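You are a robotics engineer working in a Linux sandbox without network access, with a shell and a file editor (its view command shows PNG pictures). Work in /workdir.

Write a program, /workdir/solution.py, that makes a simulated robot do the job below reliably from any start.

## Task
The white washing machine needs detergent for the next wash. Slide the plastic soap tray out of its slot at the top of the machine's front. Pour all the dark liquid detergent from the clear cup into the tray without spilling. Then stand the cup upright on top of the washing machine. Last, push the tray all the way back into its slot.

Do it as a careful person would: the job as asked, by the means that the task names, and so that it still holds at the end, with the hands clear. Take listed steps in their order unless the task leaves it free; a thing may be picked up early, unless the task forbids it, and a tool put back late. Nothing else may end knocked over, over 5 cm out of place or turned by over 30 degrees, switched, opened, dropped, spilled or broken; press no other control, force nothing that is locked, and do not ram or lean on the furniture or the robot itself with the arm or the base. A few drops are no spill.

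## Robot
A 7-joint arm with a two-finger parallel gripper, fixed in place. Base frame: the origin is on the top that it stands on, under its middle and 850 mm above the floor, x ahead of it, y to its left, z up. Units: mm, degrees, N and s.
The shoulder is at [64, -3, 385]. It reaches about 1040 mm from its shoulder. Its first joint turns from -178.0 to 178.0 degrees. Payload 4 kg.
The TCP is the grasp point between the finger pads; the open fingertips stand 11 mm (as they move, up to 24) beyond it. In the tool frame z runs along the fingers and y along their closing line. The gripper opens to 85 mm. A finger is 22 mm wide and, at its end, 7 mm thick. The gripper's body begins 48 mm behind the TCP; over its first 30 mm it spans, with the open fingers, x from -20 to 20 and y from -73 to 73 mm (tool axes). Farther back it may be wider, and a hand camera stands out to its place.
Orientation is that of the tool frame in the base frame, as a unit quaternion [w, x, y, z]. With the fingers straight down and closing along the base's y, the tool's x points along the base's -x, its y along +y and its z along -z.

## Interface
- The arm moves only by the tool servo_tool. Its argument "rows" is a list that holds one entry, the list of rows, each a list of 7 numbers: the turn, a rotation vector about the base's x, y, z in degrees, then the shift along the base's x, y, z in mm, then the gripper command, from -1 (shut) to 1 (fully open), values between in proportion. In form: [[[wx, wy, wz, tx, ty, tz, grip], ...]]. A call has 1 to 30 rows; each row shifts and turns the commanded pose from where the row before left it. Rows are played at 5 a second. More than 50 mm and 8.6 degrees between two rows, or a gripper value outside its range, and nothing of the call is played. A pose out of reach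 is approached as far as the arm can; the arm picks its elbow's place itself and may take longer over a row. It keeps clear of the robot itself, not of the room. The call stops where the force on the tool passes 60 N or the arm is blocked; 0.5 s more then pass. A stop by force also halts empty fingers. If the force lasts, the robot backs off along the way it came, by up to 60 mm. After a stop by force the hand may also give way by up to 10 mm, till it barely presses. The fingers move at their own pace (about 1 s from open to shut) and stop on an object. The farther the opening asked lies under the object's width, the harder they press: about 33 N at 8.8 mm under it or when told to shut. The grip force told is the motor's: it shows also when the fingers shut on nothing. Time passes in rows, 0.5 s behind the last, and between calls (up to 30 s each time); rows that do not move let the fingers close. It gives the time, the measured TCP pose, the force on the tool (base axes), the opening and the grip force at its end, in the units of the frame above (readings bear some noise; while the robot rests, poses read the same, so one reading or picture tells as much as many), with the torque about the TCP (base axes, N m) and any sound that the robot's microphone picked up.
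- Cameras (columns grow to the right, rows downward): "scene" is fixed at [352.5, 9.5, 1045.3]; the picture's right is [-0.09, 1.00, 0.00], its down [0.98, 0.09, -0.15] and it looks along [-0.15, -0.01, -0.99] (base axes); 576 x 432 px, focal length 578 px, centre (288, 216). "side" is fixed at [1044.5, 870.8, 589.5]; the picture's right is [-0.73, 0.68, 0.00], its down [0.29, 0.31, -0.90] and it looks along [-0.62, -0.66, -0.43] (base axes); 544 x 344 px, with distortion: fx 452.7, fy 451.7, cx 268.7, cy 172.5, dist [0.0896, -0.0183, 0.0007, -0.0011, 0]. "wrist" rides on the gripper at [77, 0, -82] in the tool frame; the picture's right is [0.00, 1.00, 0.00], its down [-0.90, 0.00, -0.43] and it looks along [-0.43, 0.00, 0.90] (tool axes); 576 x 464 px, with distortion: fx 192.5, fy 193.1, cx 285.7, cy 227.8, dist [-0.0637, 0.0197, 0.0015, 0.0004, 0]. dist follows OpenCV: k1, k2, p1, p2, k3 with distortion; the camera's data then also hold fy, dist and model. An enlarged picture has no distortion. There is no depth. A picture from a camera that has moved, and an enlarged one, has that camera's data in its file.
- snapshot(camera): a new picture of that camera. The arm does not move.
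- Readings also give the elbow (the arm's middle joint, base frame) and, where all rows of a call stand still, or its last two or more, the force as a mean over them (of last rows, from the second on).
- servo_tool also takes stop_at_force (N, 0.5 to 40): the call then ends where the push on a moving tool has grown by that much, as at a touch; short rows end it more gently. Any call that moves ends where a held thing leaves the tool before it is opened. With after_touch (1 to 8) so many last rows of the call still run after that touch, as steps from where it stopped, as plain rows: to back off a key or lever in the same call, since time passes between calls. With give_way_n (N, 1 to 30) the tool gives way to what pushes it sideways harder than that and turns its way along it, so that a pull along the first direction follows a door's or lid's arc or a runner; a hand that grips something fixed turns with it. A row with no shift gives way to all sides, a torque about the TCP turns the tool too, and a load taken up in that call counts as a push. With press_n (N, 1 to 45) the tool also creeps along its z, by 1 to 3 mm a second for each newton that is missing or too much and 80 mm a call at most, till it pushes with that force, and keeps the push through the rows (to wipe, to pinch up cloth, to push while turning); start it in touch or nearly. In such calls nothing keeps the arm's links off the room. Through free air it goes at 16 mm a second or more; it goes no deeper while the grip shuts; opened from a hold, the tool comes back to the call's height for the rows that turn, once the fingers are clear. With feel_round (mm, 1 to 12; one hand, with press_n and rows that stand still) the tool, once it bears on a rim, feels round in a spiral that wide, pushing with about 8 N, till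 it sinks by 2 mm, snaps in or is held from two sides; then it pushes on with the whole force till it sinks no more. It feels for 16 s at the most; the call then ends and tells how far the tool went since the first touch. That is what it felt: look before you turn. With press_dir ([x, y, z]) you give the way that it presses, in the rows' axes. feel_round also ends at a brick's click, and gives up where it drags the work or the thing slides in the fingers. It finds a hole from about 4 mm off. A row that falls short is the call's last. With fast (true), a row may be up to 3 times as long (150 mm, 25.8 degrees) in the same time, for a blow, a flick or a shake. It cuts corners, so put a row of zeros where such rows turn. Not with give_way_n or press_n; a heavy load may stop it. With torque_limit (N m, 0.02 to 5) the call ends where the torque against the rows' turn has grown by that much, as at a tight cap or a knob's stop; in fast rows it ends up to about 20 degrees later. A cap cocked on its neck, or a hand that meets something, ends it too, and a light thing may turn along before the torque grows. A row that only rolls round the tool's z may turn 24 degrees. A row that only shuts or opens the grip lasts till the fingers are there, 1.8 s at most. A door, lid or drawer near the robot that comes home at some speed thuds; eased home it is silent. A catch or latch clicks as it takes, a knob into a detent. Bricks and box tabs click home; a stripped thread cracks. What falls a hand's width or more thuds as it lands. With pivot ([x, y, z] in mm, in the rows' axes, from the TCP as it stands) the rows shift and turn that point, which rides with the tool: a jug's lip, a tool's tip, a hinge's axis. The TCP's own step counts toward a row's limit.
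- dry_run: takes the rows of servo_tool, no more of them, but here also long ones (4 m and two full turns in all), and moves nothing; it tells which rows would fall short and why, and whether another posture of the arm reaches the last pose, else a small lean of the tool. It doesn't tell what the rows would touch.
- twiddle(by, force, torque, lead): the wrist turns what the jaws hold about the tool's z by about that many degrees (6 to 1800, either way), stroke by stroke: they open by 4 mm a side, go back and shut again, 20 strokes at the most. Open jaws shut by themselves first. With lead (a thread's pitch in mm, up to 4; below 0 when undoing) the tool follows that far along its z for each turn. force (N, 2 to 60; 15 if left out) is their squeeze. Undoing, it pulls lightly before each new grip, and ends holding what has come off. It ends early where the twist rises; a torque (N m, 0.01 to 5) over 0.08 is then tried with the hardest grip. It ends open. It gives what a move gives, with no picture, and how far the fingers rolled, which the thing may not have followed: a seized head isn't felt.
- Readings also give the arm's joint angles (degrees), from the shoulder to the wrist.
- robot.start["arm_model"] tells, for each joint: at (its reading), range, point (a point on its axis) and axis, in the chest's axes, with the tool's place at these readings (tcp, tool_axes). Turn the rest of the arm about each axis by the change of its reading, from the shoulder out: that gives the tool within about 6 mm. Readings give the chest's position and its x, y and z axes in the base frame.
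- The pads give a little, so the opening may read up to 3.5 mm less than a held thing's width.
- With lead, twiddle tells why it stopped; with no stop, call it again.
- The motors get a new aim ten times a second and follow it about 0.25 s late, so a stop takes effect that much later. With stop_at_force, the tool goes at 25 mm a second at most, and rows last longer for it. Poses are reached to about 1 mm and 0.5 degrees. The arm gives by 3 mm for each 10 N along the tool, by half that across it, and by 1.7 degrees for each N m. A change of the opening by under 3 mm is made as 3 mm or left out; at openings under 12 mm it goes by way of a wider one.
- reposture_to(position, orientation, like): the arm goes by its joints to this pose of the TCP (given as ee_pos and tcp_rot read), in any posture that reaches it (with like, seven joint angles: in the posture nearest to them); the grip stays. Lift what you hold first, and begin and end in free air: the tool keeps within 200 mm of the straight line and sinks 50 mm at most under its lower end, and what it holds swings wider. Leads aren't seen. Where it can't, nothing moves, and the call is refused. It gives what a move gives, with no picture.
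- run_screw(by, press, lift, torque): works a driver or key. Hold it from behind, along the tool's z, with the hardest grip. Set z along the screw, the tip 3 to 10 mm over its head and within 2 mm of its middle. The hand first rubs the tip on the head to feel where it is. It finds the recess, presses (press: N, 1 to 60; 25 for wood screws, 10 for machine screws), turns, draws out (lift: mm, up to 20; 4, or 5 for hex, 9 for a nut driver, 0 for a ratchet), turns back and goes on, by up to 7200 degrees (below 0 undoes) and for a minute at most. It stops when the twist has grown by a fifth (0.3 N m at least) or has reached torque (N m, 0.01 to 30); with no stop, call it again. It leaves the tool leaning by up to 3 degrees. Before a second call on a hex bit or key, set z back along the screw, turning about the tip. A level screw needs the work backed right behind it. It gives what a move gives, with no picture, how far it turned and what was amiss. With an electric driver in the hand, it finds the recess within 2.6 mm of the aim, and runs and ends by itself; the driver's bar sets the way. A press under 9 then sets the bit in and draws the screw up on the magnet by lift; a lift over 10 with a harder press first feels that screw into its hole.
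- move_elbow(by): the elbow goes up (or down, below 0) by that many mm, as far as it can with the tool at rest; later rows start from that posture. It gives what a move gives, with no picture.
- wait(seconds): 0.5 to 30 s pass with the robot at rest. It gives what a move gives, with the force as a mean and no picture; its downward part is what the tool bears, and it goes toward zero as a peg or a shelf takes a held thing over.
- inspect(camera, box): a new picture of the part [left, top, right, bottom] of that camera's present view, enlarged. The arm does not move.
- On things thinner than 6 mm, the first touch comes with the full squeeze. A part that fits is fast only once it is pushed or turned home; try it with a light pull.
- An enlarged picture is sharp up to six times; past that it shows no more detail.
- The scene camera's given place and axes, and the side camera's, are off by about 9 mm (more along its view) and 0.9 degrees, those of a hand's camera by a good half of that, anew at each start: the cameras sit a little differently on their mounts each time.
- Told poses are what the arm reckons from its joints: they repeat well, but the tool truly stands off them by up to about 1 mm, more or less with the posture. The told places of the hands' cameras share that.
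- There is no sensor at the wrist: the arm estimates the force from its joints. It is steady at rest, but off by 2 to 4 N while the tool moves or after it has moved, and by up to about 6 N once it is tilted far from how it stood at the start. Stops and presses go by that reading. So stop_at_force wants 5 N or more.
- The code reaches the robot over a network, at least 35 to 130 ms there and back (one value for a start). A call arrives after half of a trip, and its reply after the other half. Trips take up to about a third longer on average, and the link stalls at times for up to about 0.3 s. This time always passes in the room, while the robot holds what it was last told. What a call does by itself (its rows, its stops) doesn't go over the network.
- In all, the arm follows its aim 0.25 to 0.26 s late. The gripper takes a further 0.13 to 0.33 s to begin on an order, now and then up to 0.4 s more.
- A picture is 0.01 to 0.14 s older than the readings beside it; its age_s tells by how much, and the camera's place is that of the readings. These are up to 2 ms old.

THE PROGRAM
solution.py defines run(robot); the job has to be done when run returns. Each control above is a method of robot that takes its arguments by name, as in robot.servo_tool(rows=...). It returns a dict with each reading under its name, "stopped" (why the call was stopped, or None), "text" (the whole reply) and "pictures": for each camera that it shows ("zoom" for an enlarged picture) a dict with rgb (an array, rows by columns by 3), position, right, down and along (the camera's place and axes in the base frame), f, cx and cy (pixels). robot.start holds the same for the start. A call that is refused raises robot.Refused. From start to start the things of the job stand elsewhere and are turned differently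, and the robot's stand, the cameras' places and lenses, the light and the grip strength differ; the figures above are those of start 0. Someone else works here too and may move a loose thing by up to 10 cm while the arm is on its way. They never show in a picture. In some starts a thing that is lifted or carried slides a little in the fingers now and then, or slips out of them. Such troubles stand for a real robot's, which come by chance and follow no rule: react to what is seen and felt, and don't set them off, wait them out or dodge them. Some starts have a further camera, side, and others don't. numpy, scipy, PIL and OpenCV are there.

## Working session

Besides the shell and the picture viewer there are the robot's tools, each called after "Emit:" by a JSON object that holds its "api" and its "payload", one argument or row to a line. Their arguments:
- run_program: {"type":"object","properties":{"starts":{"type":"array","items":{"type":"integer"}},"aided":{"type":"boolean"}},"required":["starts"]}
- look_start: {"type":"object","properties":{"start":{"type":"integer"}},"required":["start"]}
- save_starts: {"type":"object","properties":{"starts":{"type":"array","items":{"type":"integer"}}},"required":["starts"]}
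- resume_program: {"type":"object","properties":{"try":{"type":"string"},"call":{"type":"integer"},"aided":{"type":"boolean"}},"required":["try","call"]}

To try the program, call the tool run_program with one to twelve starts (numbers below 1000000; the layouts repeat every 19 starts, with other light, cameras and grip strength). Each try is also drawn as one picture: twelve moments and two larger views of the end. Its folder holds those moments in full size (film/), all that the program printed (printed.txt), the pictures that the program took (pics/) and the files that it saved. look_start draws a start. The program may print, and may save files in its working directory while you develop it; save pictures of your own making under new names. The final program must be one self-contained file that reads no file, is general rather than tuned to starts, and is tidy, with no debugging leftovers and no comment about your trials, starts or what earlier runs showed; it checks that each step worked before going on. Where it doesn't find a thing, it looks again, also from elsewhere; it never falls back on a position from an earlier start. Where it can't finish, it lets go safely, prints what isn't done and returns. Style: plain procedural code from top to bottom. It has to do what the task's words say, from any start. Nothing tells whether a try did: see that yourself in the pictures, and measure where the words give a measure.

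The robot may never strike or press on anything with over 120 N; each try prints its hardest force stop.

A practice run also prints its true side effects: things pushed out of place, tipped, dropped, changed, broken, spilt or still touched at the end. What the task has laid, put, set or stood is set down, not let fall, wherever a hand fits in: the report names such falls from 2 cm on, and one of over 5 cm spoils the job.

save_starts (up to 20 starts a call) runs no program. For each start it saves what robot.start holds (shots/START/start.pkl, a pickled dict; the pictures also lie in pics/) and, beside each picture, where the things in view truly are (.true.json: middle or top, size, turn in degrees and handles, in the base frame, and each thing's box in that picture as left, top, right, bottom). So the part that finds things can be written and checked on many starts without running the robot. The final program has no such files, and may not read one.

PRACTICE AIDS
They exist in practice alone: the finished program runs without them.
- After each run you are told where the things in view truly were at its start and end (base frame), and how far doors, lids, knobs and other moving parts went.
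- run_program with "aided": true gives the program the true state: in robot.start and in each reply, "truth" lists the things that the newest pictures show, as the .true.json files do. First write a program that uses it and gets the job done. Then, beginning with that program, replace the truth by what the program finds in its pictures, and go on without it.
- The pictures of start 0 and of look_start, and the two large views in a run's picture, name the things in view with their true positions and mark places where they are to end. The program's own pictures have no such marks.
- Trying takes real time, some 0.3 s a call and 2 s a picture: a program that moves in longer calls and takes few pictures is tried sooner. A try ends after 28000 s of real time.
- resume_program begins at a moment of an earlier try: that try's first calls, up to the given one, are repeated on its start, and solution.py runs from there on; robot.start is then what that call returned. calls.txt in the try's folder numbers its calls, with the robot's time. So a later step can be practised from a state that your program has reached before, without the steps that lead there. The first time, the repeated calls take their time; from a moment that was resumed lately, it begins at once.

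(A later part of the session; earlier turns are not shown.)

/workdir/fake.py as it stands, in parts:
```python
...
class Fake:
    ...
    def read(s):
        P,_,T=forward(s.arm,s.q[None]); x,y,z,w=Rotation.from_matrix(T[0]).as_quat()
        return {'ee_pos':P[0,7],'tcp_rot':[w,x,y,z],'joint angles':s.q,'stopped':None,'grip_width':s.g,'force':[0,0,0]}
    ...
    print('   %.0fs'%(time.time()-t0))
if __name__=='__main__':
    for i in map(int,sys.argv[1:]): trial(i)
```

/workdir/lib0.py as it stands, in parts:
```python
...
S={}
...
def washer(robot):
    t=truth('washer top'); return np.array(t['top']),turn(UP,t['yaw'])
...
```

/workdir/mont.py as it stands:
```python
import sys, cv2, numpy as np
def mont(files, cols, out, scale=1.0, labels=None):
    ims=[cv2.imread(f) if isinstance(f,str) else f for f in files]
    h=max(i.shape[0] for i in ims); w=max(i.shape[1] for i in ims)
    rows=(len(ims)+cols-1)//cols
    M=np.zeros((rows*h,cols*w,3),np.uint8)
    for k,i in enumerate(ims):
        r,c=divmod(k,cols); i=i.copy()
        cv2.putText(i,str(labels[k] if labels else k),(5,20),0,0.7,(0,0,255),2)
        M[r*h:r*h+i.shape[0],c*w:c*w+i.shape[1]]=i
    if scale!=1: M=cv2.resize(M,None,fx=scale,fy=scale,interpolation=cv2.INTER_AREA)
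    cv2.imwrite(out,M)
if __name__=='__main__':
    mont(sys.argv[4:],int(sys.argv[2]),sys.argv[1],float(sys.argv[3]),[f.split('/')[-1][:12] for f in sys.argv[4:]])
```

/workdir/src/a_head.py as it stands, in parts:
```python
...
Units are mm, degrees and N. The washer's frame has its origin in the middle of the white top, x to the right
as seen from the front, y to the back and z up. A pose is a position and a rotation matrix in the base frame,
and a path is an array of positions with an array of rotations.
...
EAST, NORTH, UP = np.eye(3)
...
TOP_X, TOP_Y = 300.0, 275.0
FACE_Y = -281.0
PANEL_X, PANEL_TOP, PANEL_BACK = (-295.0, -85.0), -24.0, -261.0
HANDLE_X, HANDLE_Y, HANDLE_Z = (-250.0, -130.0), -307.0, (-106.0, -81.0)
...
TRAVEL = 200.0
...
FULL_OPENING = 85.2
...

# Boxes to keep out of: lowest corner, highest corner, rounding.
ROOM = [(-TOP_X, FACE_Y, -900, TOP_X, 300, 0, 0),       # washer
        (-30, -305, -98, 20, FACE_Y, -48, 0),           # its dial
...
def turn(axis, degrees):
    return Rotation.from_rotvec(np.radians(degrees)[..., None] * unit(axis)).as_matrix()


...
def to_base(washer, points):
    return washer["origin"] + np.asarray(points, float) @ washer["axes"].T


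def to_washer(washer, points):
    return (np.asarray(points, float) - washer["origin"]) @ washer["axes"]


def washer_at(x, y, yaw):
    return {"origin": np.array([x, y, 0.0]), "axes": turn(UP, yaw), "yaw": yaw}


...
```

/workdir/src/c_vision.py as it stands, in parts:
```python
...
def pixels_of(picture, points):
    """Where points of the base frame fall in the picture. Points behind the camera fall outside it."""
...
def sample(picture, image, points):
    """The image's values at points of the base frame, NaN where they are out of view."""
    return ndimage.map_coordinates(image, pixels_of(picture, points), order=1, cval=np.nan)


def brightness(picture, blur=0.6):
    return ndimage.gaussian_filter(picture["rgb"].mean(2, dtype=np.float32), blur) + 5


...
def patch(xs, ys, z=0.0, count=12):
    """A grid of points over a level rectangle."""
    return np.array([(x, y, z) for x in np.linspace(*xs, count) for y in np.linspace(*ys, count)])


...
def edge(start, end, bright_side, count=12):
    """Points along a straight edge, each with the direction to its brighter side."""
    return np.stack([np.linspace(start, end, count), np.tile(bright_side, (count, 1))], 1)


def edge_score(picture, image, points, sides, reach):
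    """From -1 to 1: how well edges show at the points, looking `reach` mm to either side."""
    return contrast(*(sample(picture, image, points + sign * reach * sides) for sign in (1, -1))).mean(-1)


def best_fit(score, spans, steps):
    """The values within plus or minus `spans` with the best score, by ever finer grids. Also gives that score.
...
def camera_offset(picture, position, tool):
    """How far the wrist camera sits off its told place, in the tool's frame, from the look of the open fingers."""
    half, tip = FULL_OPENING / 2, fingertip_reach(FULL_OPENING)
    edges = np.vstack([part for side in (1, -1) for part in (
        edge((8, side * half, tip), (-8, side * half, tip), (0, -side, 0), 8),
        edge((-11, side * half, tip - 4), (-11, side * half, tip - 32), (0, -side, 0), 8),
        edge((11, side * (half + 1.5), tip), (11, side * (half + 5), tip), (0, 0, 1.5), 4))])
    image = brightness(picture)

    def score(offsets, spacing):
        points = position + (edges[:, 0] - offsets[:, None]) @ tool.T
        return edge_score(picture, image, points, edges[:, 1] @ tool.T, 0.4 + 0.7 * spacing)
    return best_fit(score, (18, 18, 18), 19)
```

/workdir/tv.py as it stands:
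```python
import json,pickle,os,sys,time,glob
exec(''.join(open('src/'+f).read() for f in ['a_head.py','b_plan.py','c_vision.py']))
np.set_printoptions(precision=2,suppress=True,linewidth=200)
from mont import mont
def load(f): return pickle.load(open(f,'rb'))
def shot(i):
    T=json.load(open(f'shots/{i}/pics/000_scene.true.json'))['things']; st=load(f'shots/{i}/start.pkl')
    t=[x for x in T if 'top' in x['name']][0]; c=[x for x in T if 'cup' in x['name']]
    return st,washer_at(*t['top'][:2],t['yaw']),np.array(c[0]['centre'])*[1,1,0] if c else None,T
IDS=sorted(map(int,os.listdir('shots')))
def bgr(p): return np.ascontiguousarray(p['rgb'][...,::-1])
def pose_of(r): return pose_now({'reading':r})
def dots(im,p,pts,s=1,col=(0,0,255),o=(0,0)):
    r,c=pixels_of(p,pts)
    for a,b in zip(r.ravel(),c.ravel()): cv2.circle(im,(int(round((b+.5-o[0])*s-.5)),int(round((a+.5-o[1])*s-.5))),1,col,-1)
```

View /workdir/v/a.png

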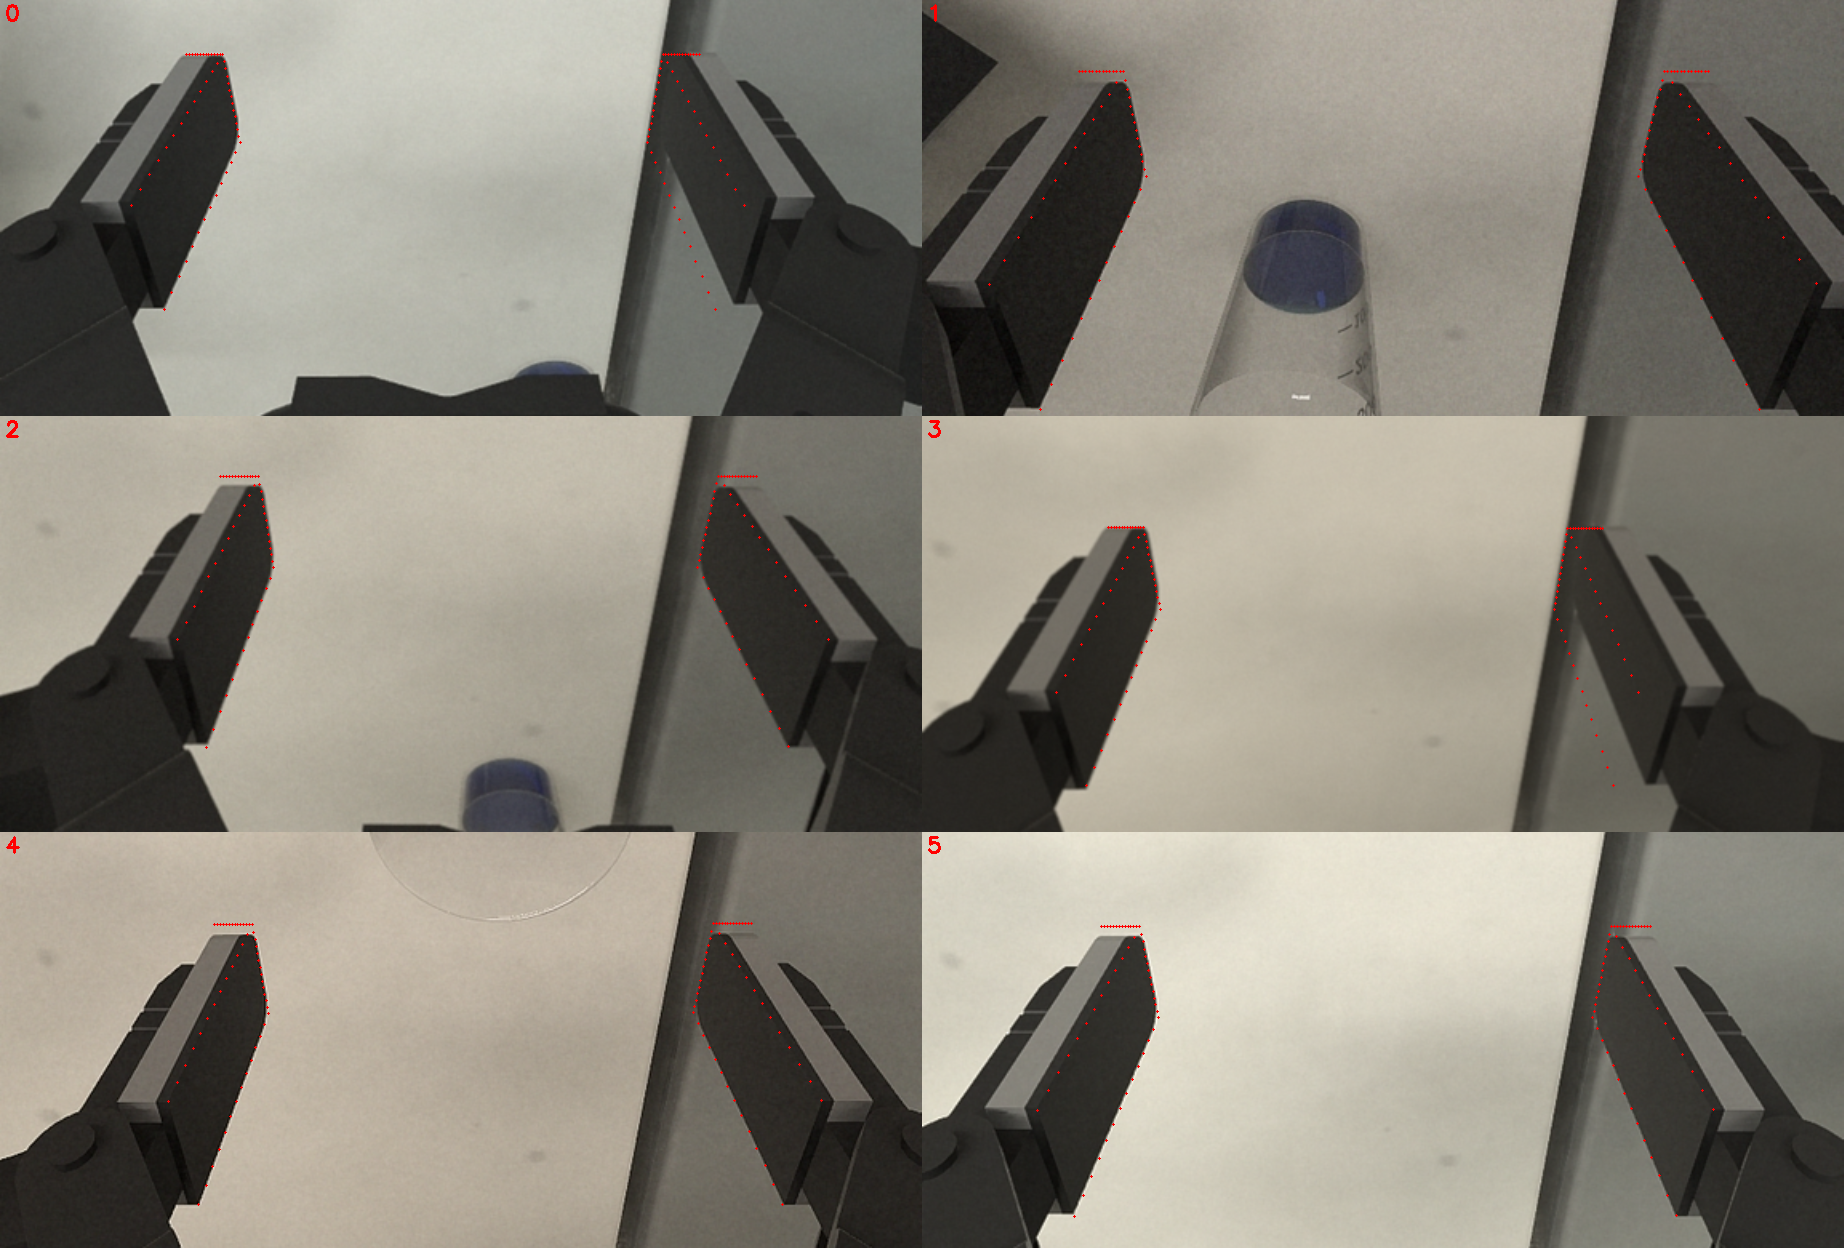

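```bash
cd /workdir && cat > t4.py <<'E'
exec(open('tv.py').read())
init={'007_start7':(3,-2,-2),'008_start2':(-5,-1,17),'009_start0':(-1,0,0),'009_start11':(-8,-2.5,13),'009_start12':(0,-7,-1),'009_start18':(10,0,0),'009_start5':(5,-4,2),'009_start9':(3,1,3)}
def fixed(p,T,v):
    Rm=T@Rotation.from_rotvec(np.radians(v[3:6])).as_matrix()@T.T; q=dict(p); q['position']=p['position']+T@v[:3]
    for a in ('right','down','along'): q[a]=Rm@p[a]
    if len(v)>6: q['f']=p['f']*(1+v[6]/100); q['fy']=p.get('fy',p['f'])*(1+v[6]/100)
    return q
G0=np.array([-300,300,-276,275,-307.])
def lines(g,out):
    return [((g[0],-255,0),(g[0],255,0),(1,0,0)),((g[1],-255,0),(g[1],255,0),(-1,0,0)),((-280,g[3],0),(280,g[3],0),(0,-1,0)),((-280,g[2],0),(280,g[2],0),(0,1,0)),((-245,g[4]-out,-82),(-135,g[4]-out,-82),(0,1,0))]
if __name__=='__main__':
  obs=[]; V={d:np.array([*init[d],0,0,0,0.]) for d in init}; g=G0.copy(); USEF=int(sys.argv[1])
  for it,rng in enumerate((12,6,3,3)):
    obs=[]
    for d in init:
        for f in sorted(glob.glob(f'runs/{d}/k*.pkl')):
            tag=f.split('_')[-1][:-4]
            if tag not in('tray','cup','place','lift'): continue
            k=load(f); pos,T=pose_of(k['r']); p=fixed(k['pic'],T,V[d]); im=brightness(p); W=k['washer']
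            so=[t for t in k['truth'] if 'soap' in t['name']]; out=so[0]['now'] if so else 0
            cw=to_washer(W,p['position'])
            for li,(a,b,n) in enumerate(lines(g,out)):
                if li==4 and (tag!='tray' or cw[1]<g[4]-out-10): continue
                if li==3 and cw[1]<-270: continue
                if li==0 and cw[0]<-295: continue
                s=np.linspace(0,1,40)[:,None]; P=np.array(a)+s*(np.array(b)-a); t=np.linspace(-rng,rng,49)
                pr=lambda e: sample(p,im,to_base(W,P[:,None]+(t[None,:,None]+e)*np.array(n)))
                hi,lo=pr(1.5),pr(-1.5); gr=np.nan_to_num(hi-lo); j=gr.argmax(1); ar=np.arange(40)
                ok=(gr[ar,j]>14)&(j>1)&(j<47)&(pr(6)[ar,j]>0.8*np.percentile(im,90))&(pr(-14)[ar,j]>55)
                r,c=pixels_of(p,to_base(W,P+t[j][:,None]*np.array(n)))
                if ok.sum()>5: obs.append((d,k['pic'],T,W,out,li,s[ok],np.stack([r,c],1)[ok]))
    names=list(init)
    def res(x):
        gg=x[:5]; R=[]
        for d,p0,T,W,out,li,s,uv in obs:
            v=x[5+7*names.index(d):][:7]*[1,1,1,1,1,1,USEF]; p=fixed(p0,T,v); a,b,n=lines(gg,out)[li]; a=np.array(a);b=np.array(b)
            u0=np.stack(pixels_of(p,to_base(W,a+s*(b-a))),1); u1=np.stack(pixels_of(p,to_base(W,a+(s+.002)*(b-a))),1); tt=(u1-u0)/(np.linalg.norm(u1-u0,axis=1,keepdims=True)+1e-9)
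            R.append((uv-u0)[:,0]*tt[:,1]-(uv-u0)[:,1]*tt[:,0])
        return np.concatenate(R+[0.01*x[5:]])
    r=least_squares(res,np.concatenate([g]+[V[d] for d in names]),loss='cauchy',f_scale=0.5,max_nfev=12)
    g=r.x[:5]; V={d:r.x[5+7*i:][:7] for i,d in enumerate(names)}
  print(g,len(r.fun),np.median(abs(r.fun)))
  for d in V: print(d,V[d],[sum(len(o[6]) for o in obs if o[0]==d and o[5]==li) for li in range(5)])
  pickle.dump(V,open(f'/tmp/V{USEF}.pkl','wb'))
E
export OMP_NUM_THREADS=1; (python3 t4.py 0 > /tmp/o0 &  python3 t4.py 1 > /tmp/o1; wait); cat /tmp/o0 /tmp/o1
```

```text
[-299.9   300.37 -278.78  275.38 -306.8 ] 4135 0.20727163374457824
007_start7 [ 3.44 -2.68 -7.52  0.1  -0.53 -0.4   0.  ] [164, 211, 118, 67, 78]
008_start2 [-4.83 -0.57 13.45  0.12  0.23 -0.61 -0.  ] [108, 51, 73, 0, 80]
009_start0 [ 2.12  6.51 -2.83 -0.24 -0.71  0.38  0.  ] [103, 0, 197, 0, 80]
009_start11 [-7.21  0.33  8.5   0.34  0.43 -0.11 -0.  ] [160, 0, 40, 0, 160]
009_start12 [ 0.17 -4.28 -5.48  0.34  0.27  0.02 -0.  ] [135, 177, 143, 0, 80]
009_start18 [12.17  2.24 -2.39 -0.7  -0.09 -0.45  0.  ] [116, 299, 57, 86, 80]
009_start5 [ 6.42 -2.68 -1.98  0.28 -0.05  0.15  0.  ] [170, 229, 113, 128, 80]
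009_start9 [3.16 5.02 3.44 0.3  0.2  0.1  0.  ] [135, 221, 0, 60, 80]
[-299.05  299.46 -277.58  274.04 -306.58] 4352 0.20015253382151998
007_start7 [ 3.49 -2.18 -7.83  0.21 -0.5  -0.43  0.55] [164, 222, 118, 65, 80]
008_start2 [-4.   -1.38 13.31  0.08  0.14 -0.62  0.36] [108, 51, 79, 0, 80]
009_start0 [ 0.53  5.2  -1.72 -0.19 -0.72  0.34 -0.84] [112, 0, 201, 0, 80]
009_start11 [-8.01 -2.03  9.37 -0.    0.5  -0.11 -0.19] [160, 0, 81, 0, 160]
009_start12 [ 0.66 -9.38 -8.24 -0.18  0.19  0.01  0.22] [109, 166, 128, 0, 80]
009_start18 [11.12  1.5  -3.17 -0.7   0.05 -0.51  0.27] [115, 297, 57, 88, 80]
009_start5 [ 6.12 -3.4  -0.2   0.3  -0.09  0.1  -0.24] [170, 254, 137, 128, 80]
009_start9 [ 3.42  4.43  5.77  0.4  -0.09  0.37 -1.3 ] [138, 248, 120, 60, 80]
```

```bash
cd /workdir && cat > t5.py <<'E'
__name__='x'
exec(open('t4.py').read())
V=load('/tmp/V0.pkl')
def rect(pic,pos,T,o,a,b,ra,rb,s,step):
    A,B=np.meshgrid(np.arange(ra[0],ra[1],np.sign(ra[1]-ra[0])/s),np.arange(rb[0],rb[1],np.sign(rb[1]-rb[0])/s))
    r,c=pixels_of(pic,pos+(np.array(o)+A[...,None]*np.array(a)+B[...,None]*np.array(b))@T.T)
    im=cv2.remap(bgr(pic),c.astype(np.float32),r.astype(np.float32),cv2.INTER_CUBIC); im=(255*(im/255.)**0.6).astype(np.uint8); ov=im.copy()
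    for v in range(int(np.ceil(min(ra)/step))*step,int(max(ra))+1,step):
        x=int(abs(v-ra[0])*s); cv2.line(ov,(x,0),(x,9999),(0,0,255),1); cv2.putText(im,str(v),(x+1,im.shape[0]-4),0,0.35,(0,255,255),1)
    for v in range(int(np.ceil(min(rb)/step))*step,int(max(rb))+1,step):
        y=int(abs(v-rb[0])*s); cv2.line(ov,(0,y),(9999,y),(0,0,255),1); cv2.putText(im,str(v),(1,y-2),0,0.35,(0,255,255),1)
    return cv2.addWeighted(im,.75,ov,.25,0)
ims=[]
for d in ('009_start5','007_start7','009_start18'):
    k=load(f'runs/{d}/k002_fingers.pkl'); pos,T=pose_of(k['r']); p=fixed(k['pic'],T,V[d])
    for s in (-1,1):
        ims.append(rect(p,pos,T,(11,0,0),(0,s,0),(0,0,1),(30,65),(20,-40),8,5))
        ims.append(rect(p,pos,T,(0,s*42.6,0),(1,0,0),(0,0,1),(-17,18),(20,-40),8,5))
mont(ims,6,'v/a.png')
E
python3 t5.py
```

```text
(no output)
```

View /workdir/v/a.png

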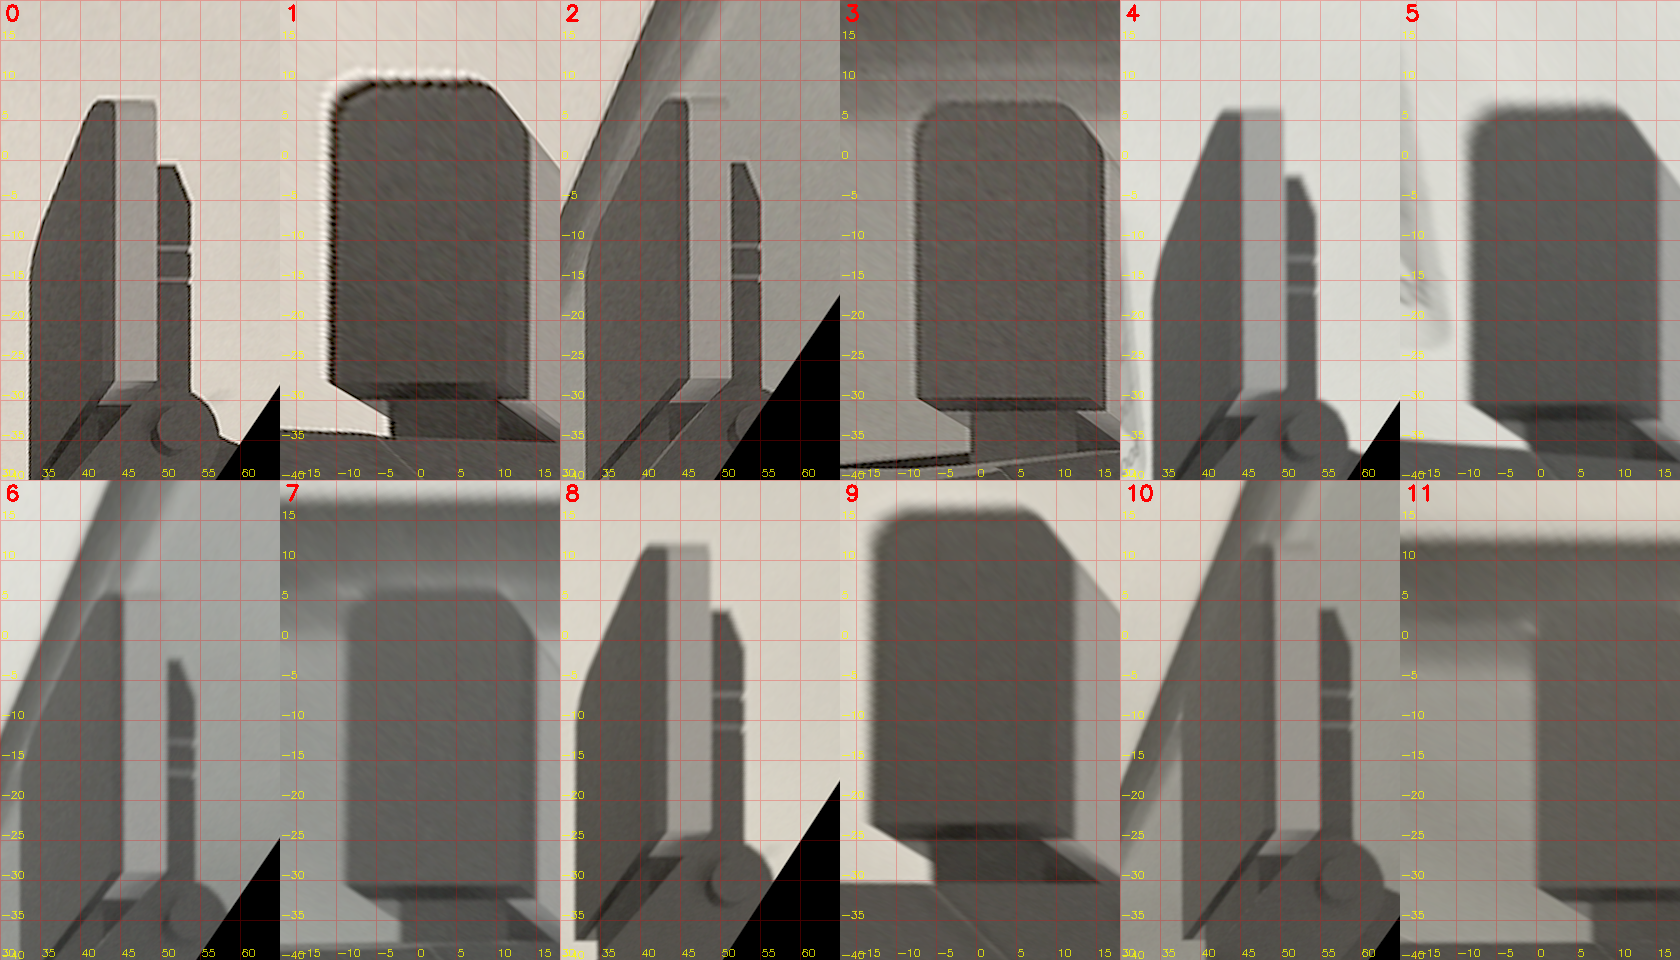

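```bash
cd /workdir && python3 - <<'E'
s=open('src/c_vision.py').read()
a=s.index('    half, tip = FULL_OPENING / 2'); b=s.index('    image = brightness(picture)\n\n    def score(offsets')
s=s[:a]+'''    right = np.vstack([edge(*line, count=6) for line in FINGER_EDGES])
    edges = np.vstack([right, right * [1, -1, 1]])
'''+s[b:]
s=s.replace("return best_fit(score, (18, 18, 18), 19)","return best_fit(score, (22, 22, 22), 29)").replace("0.4 + 0.7 * spacing","0.5 + 0.5 * spacing")
open('src/c_vision.py','w').write(s)
s=open('src/a_head.py').read()
s=s.replace('''
# Boxes to keep''','''# Edges of an open finger as the wrist camera sees them: from, to, direction to the brighter side.
FINGER_EDGES = [((6, 42.7, 11), (-7, 42.7, 11), (0, -1, 0)), ((-11, 42.7, 6), (-11, 42.7, -24), (0, -1, 0)),
                ((11, 44.7, 5), (11, 44.7, -24), (0, 1, 0)), ((7.5, 43.2, 11), (7.5, 45, 11), (0, 0, 1.5)),
                ((11, 45.5, -26), (11, 49, -26), (0, 0, 1.5))]

# Boxes to keep''')
open('src/a_head.py','w').write(s)
E
python3 - <<'E'
exec(open('tv.py').read())
V=load('/tmp/V0.pkl')
for d in sorted(glob.glob('runs/00[789]_*')):
    i=int(d.split('start')[1]); st=shot(i)[0]
    out=[camera_offset(st['pictures']['wrist'],*pose_of(st))]
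    for f in sorted(glob.glob(d+'/k*_tray.pkl'))[:2]+glob.glob(d+'/k*_fingers.pkl'):
        k=load(f); p,T=pose_of(k['r']); out.append(camera_offset(k['pic'],p,T))
    print(i,V[d[5:]][:3].round(1),*[f'{o.round(1)} {s:.2f}' for o,s in out])
O=np.array([[*o,s] for o,s in (camera_offset(st['pictures']['wrist'],*pose_of(st)) for st in (shot(i)[0] for i in IDS))])
print(O.mean(0),O.std(0),np.sort(O[:,3])[:8],abs(O).max(0))
E
```

```text
7 [ 3.4 -2.7 -7.5] [ 1.7 -2.8 -4.2] 0.80 [ 0.9 -2.1 -3.9] 0.70 [ 1.  -2.1 -3.5] 0.67 [ 1.3 -2.2 -3.8] 0.76
2 [-4.8 -0.6 13.5] [-7.1 -0.6 17.3] 0.83 [-5.5 -1.2 17.4] 0.86 [-5.7 -1.  17.3] 0.86 [-5.3 -1.5 16.8] 0.71
0 [ 2.1  6.5 -2.8] [-2.4  0.5 -5.4] 0.78 [-2.5  1.8 -4.9] 0.70 [-1.8  1.6 -5.4] 0.68 [-2.1  1.6 -4.8] 0.69
11 [-7.2  0.3  8.5] [-8.3 -1.9 12.1] 0.88 [-7.9 -2.6 12.5] 0.93 [-7.6 -2.5 11.7] 0.92 [-7.7 -2.7 12.1] 0.84
12 [ 0.2 -4.3 -5.5] [-1.1 -6.1 -2.7] 0.87 [ 0.3 -7.7 -2.4] 0.83 [ 0.5 -7.3 -3.1] 0.82 [ 0.3 -7.7 -2.5] 0.83
18 [12.2  2.2 -2.4] [ 8.3  2.6 -2.2] 0.85 [ 8.3  1.2 -1.7] 0.70 [ 8.8  1.1 -2.5] 0.70 [ 8.5  1.1 -2.2] 0.74
5 [ 6.4 -2.7 -2. ] [ 5.3 -5.2  0.1] 0.93 [ 4.8 -4.   0. ] 0.88 [ 4.5 -4.4  0.4] 0.88 [ 4.7 -4.   0. ] 0.89
9 [3.2 5.  3.4] [4.8 0.3 2.4] 0.92 [2.8 1.2 2.7] 0.77 [2.7 1.4 2.7] 0.76 [2.8 1.1 2.7] 0.81
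[ 0.09 -0.37 -0.21  0.86] [4.83 3.6  6.29 0.04] [0.78 0.78 0.79 0.8  0.8  0.8  0.81 0.82] [11.29 10.51 19.94  0.95]
```

```bash
cd /workdir && cat >> src/c_vision.py <<'E'


def fit_washer(picture, washer):
    """The washer's pose near the given one at which the edges of its top show best, and how well they do."""
    edges = np.vstack([edge((-TOP_X, -265, 0), (-TOP_X, 60, 0), EAST, 24),
                       edge((-290, TOP_FRONT, 0), (200, TOP_FRONT, 0), NORTH, 30),
                       edge((HANDLE_X[0] + 5, HANDLE_Y, HANDLE_Z[1]), (HANDLE_X[1] - 5, HANDLE_Y, HANDLE_Z[1]), NORTH, 14),
                       edge((HANDLE_X[0], HANDLE_Y + 3, HANDLE_Z[1]), (HANDLE_X[0], FACE_Y - 10, HANDLE_Z[1]), EAST, 3),
                       edge((HANDLE_X[1], HANDLE_Y + 3, HANDLE_Z[1]), (HANDLE_X[1], FACE_Y - 10, HANDLE_Z[1]), -EAST, 3)])
    image, corner = brightness(picture), np.array([-200, -200, 0])

    def score(changes, spacing):
        points = (edges[:, 0] - corner) @ turn(UP, -changes[:, 2]) + corner + changes[:, None] * [1, 1, 0]
        return edge_score(picture, image, to_base(washer, points), edges[:, 1] @ washer["axes"].T, 1.5 + 0.5 * spacing)
    change, quality = best_fit(score, (60, 60, 5), 25)
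    middle = to_base(washer, corner + change * [1, 1, 0] - turn(UP, change[2]) @ corner)
    return washer_at(*middle[:2], washer["yaw"] + change[2]), quality


def fit_tray(picture, washer):
    """How far the tray stands out, by the edges of its handle and its front, and how well these show."""
    (left, right), z = HANDLE_X, HANDLE_Z[1]
    edges = np.vstack([edge((left + 5, HANDLE_Y, z), (right - 5, HANDLE_Y, z), NORTH, 16),
                       edge((left, HANDLE_Y + 3, z), (left, FACE_Y - 10, z), EAST, 4),
                       edge((right, HANDLE_Y + 3, z), (right, FACE_Y - 10, z), -EAST, 4),
                       edge((PANEL_X[0] + 5, FACE_Y, PANEL_TOP), (left - 15, FACE_Y, PANEL_TOP), NORTH, 4),
                       edge((right + 15, FACE_Y, PANEL_TOP), (PANEL_X[1] - 5, FACE_Y, PANEL_TOP), NORTH, 4),
                       edge((PANEL_X[0] + 5, PANEL_BACK, PANEL_TOP), (PANEL_X[1] - 5, PANEL_BACK, PANEL_TOP), -NORTH, 12)])
    outs = np.arange(-8, TRAVEL + 12, 0.5)
    points = to_base(washer, edges[:, 0] - outs[:, None, None] * NORTH)
    scores = edge_score(picture, brightness(picture), points, edges[:, 1] @ washer["axes"].T, 2.5)
    return outs[scores.argmax()], scores.max(), scores
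E
sed -i 's/^FACE_Y = -281.0/TOP_FRONT, FACE_Y = -279.0, -281.0/' src/a_head.py
sed -i 's/return best_fit(score, (22, 22, 22), 29)/return best_fit(score, (21, 18, 26), 29)/' src/c_vision.py
cat >> tv.py <<'E'
_OFF={}
def kept(f):
    k=load(f); i=int(f.split('start')[1].split('/')[0]); pos,T=pose_of(k['r'])
    if i not in _OFF:
        st=shot(i)[0]; _OFF[i]=camera_offset(st['pictures']['wrist'],*pose_of(st))[0]
    if 'scene' not in f: k['pic']['position']=k['pic']['position']+T@_OFF[i]
    return k
E
python3 - <<'E'
exec(open('tv.py').read())
rng=np.random.default_rng(0)
for d in sorted(glob.glob('runs/00[789]_*')):
    fs=sorted(glob.glob(d+'/k*_tray.pkl')); k=kept(fs[0]); W=k['washer']; t0=time.time()
    w,q=fit_washer(k['pic'],washer_at(*(W['origin'][:2]+rng.uniform(-30,30,2)),W['yaw']+rng.uniform(-2,2)))
    print(d[5:],'handle err',(to_washer(W,to_base(w,(-190,-300,0)))-(-190,-300,0))[:2],'yaw %.2f q %.2f %.1fs'%(w['yaw']-W['yaw'],q,time.time()-t0),end=' | ')
    for f in fs:
        k=kept(f); o,s,S=fit_tray(k['pic'],w); outs=np.arange(-8,212,.5)
        print([t['now'] for t in k['truth'] if 'soap' in t['name']][0],'->',o,'%.2f/%.2f'%(s,S[abs(outs-o)>8].max()),end='; ')
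    print()
E
```

```text
007_start7 handle err [-1.   -1.24] yaw -0.98 q 0.64 0.6s | 0.0 -> 1.5 0.58/0.16; 71.8 -> 71.0 0.73/0.34; 199.9 -> 101.0 0.28/0.27; 0.0 -> 1.5 0.32/0.28; 
008_start2 handle err [-1.69  3.05] yaw -1.26 q 0.68 0.7s | 0.0 -> 0.5 0.64/0.20; 72.2 -> 71.0 0.72/0.45; 199.9 -> 98.5 0.28/0.25; 
009_start0 handle err [ 4.52 -1.52] yaw -0.39 q 0.67 0.9s | 0.0 -> 1.5 0.64/0.17; 73.2 -> 72.5 0.76/0.35; 199.9 -> 173.0 0.28/0.25; 0.0 -> 1.0 0.38/0.24; 
009_start11 handle err [0.17 3.58] yaw -0.32 q 0.62 0.8s | 0.0 -> 1.0 0.64/0.22; 0.0 -> 1.0 0.64/0.24; 0.0 -> 1.5 0.65/0.23; 21.4 -> 23.0 0.88/0.29; 
009_start12 handle err [-2.14  2.71] yaw -0.63 q 0.67 0.8s | 0.0 -> 0.5 0.58/0.14; 73.3 -> 72.0 0.75/0.34; 199.9 -> 171.5 0.34/0.29; 0.0 -> 1.5 0.34/0.31; 
009_start18 handle err [1.08 0.31] yaw -1.18 q 0.62 0.8s | 0.0 -> -0.5 0.54/0.11; 73.9 -> 71.5 0.71/0.39; 200.0 -> 196.5 0.66/0.29; 0.0 -> 0.0 0.29/0.26; 
009_start5 handle err [-0.47 -0.63] yaw -0.60 q 0.69 0.8s | 0.0 -> -0.5 0.57/0.09; 72.4 -> 71.0 0.80/0.33; 199.9 -> 196.5 0.48/0.26; 0.0 -> 0.5 0.43/0.26; 
009_start9 handle err [ 1.51 -0.46] yaw 0.24 q 0.65 0.8s | 0.0 -> 1.5 0.58/0.13; 74.6 -> 75.5 0.75/0.35; 200.0 -> 197.5 0.42/0.27; 0.0 -> 2.5 0.38/0.27; 
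```

```bash
cd /workdir && cat >> src/c_vision.py <<'E'


def balanced(picture, washer):
    """The picture's colours, scaled so that the washer's top is 1 in each."""
    rgb = ndimage.gaussian_filter(picture["rgb"].astype(np.float32), (0.6, 0.6, 0))
    points = to_base(washer, patch((-280, 280), (-255, 255), count=40))
    top = np.column_stack([sample(picture, rgb[..., i], points) for i in range(3)])
    top = top[top.mean(1) > 0.7 * np.percentile(rgb, 90)]
    return rgb / (np.median(top, 0) if len(top) > 20 else np.percentile(rgb, 90, (0, 1)))
E
python3 - <<'E'
exec(open('tv.py').read())
ims=[];lab=[]
def add(p,W,l):
    b=balanced(p,W); d=b[...,2]-b[...,1]; t=np.log((b[...,2]+.03)/(b[...,1]+.03))
    im=bgr(p)//2; im[d>0.08]=(0,255,255); im[(d>0.08)&(t>0.25)]=(0,0,255); im[(b[...,1]-np.maximum(b[...,0],b[...,2]))>0.06]=(0,255,0)
    ims.append(im); lab.append(l)
for i in (12,19,22,30,57,43):
    st,W,c,T=shot(i); add(st['pictures']['scene'],W,i)
for i in (57,44,24):
    st,W,c,T=shot(i); add(st['pictures']['wrist'],W,i)
for i in (57,40,50):
    st,W,c,T=shot(i); add(st['pictures']['side'],W,i)
for f in ('009_start0/k007_cup','009_start0/k009_cup','009_start18/k007_cup','009_start12/k009_cup','009_start12/k011_carried','009_start12/k013_place','009_start12/k012_pour','009_start18/k014_place'):
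    k=kept(f'runs/{f}.pkl'); add(k['pic'],k['washer'],f[9:])
mont(ims,5,'v/a.png',0.66,lab)
E
```

```text
(no output)
```

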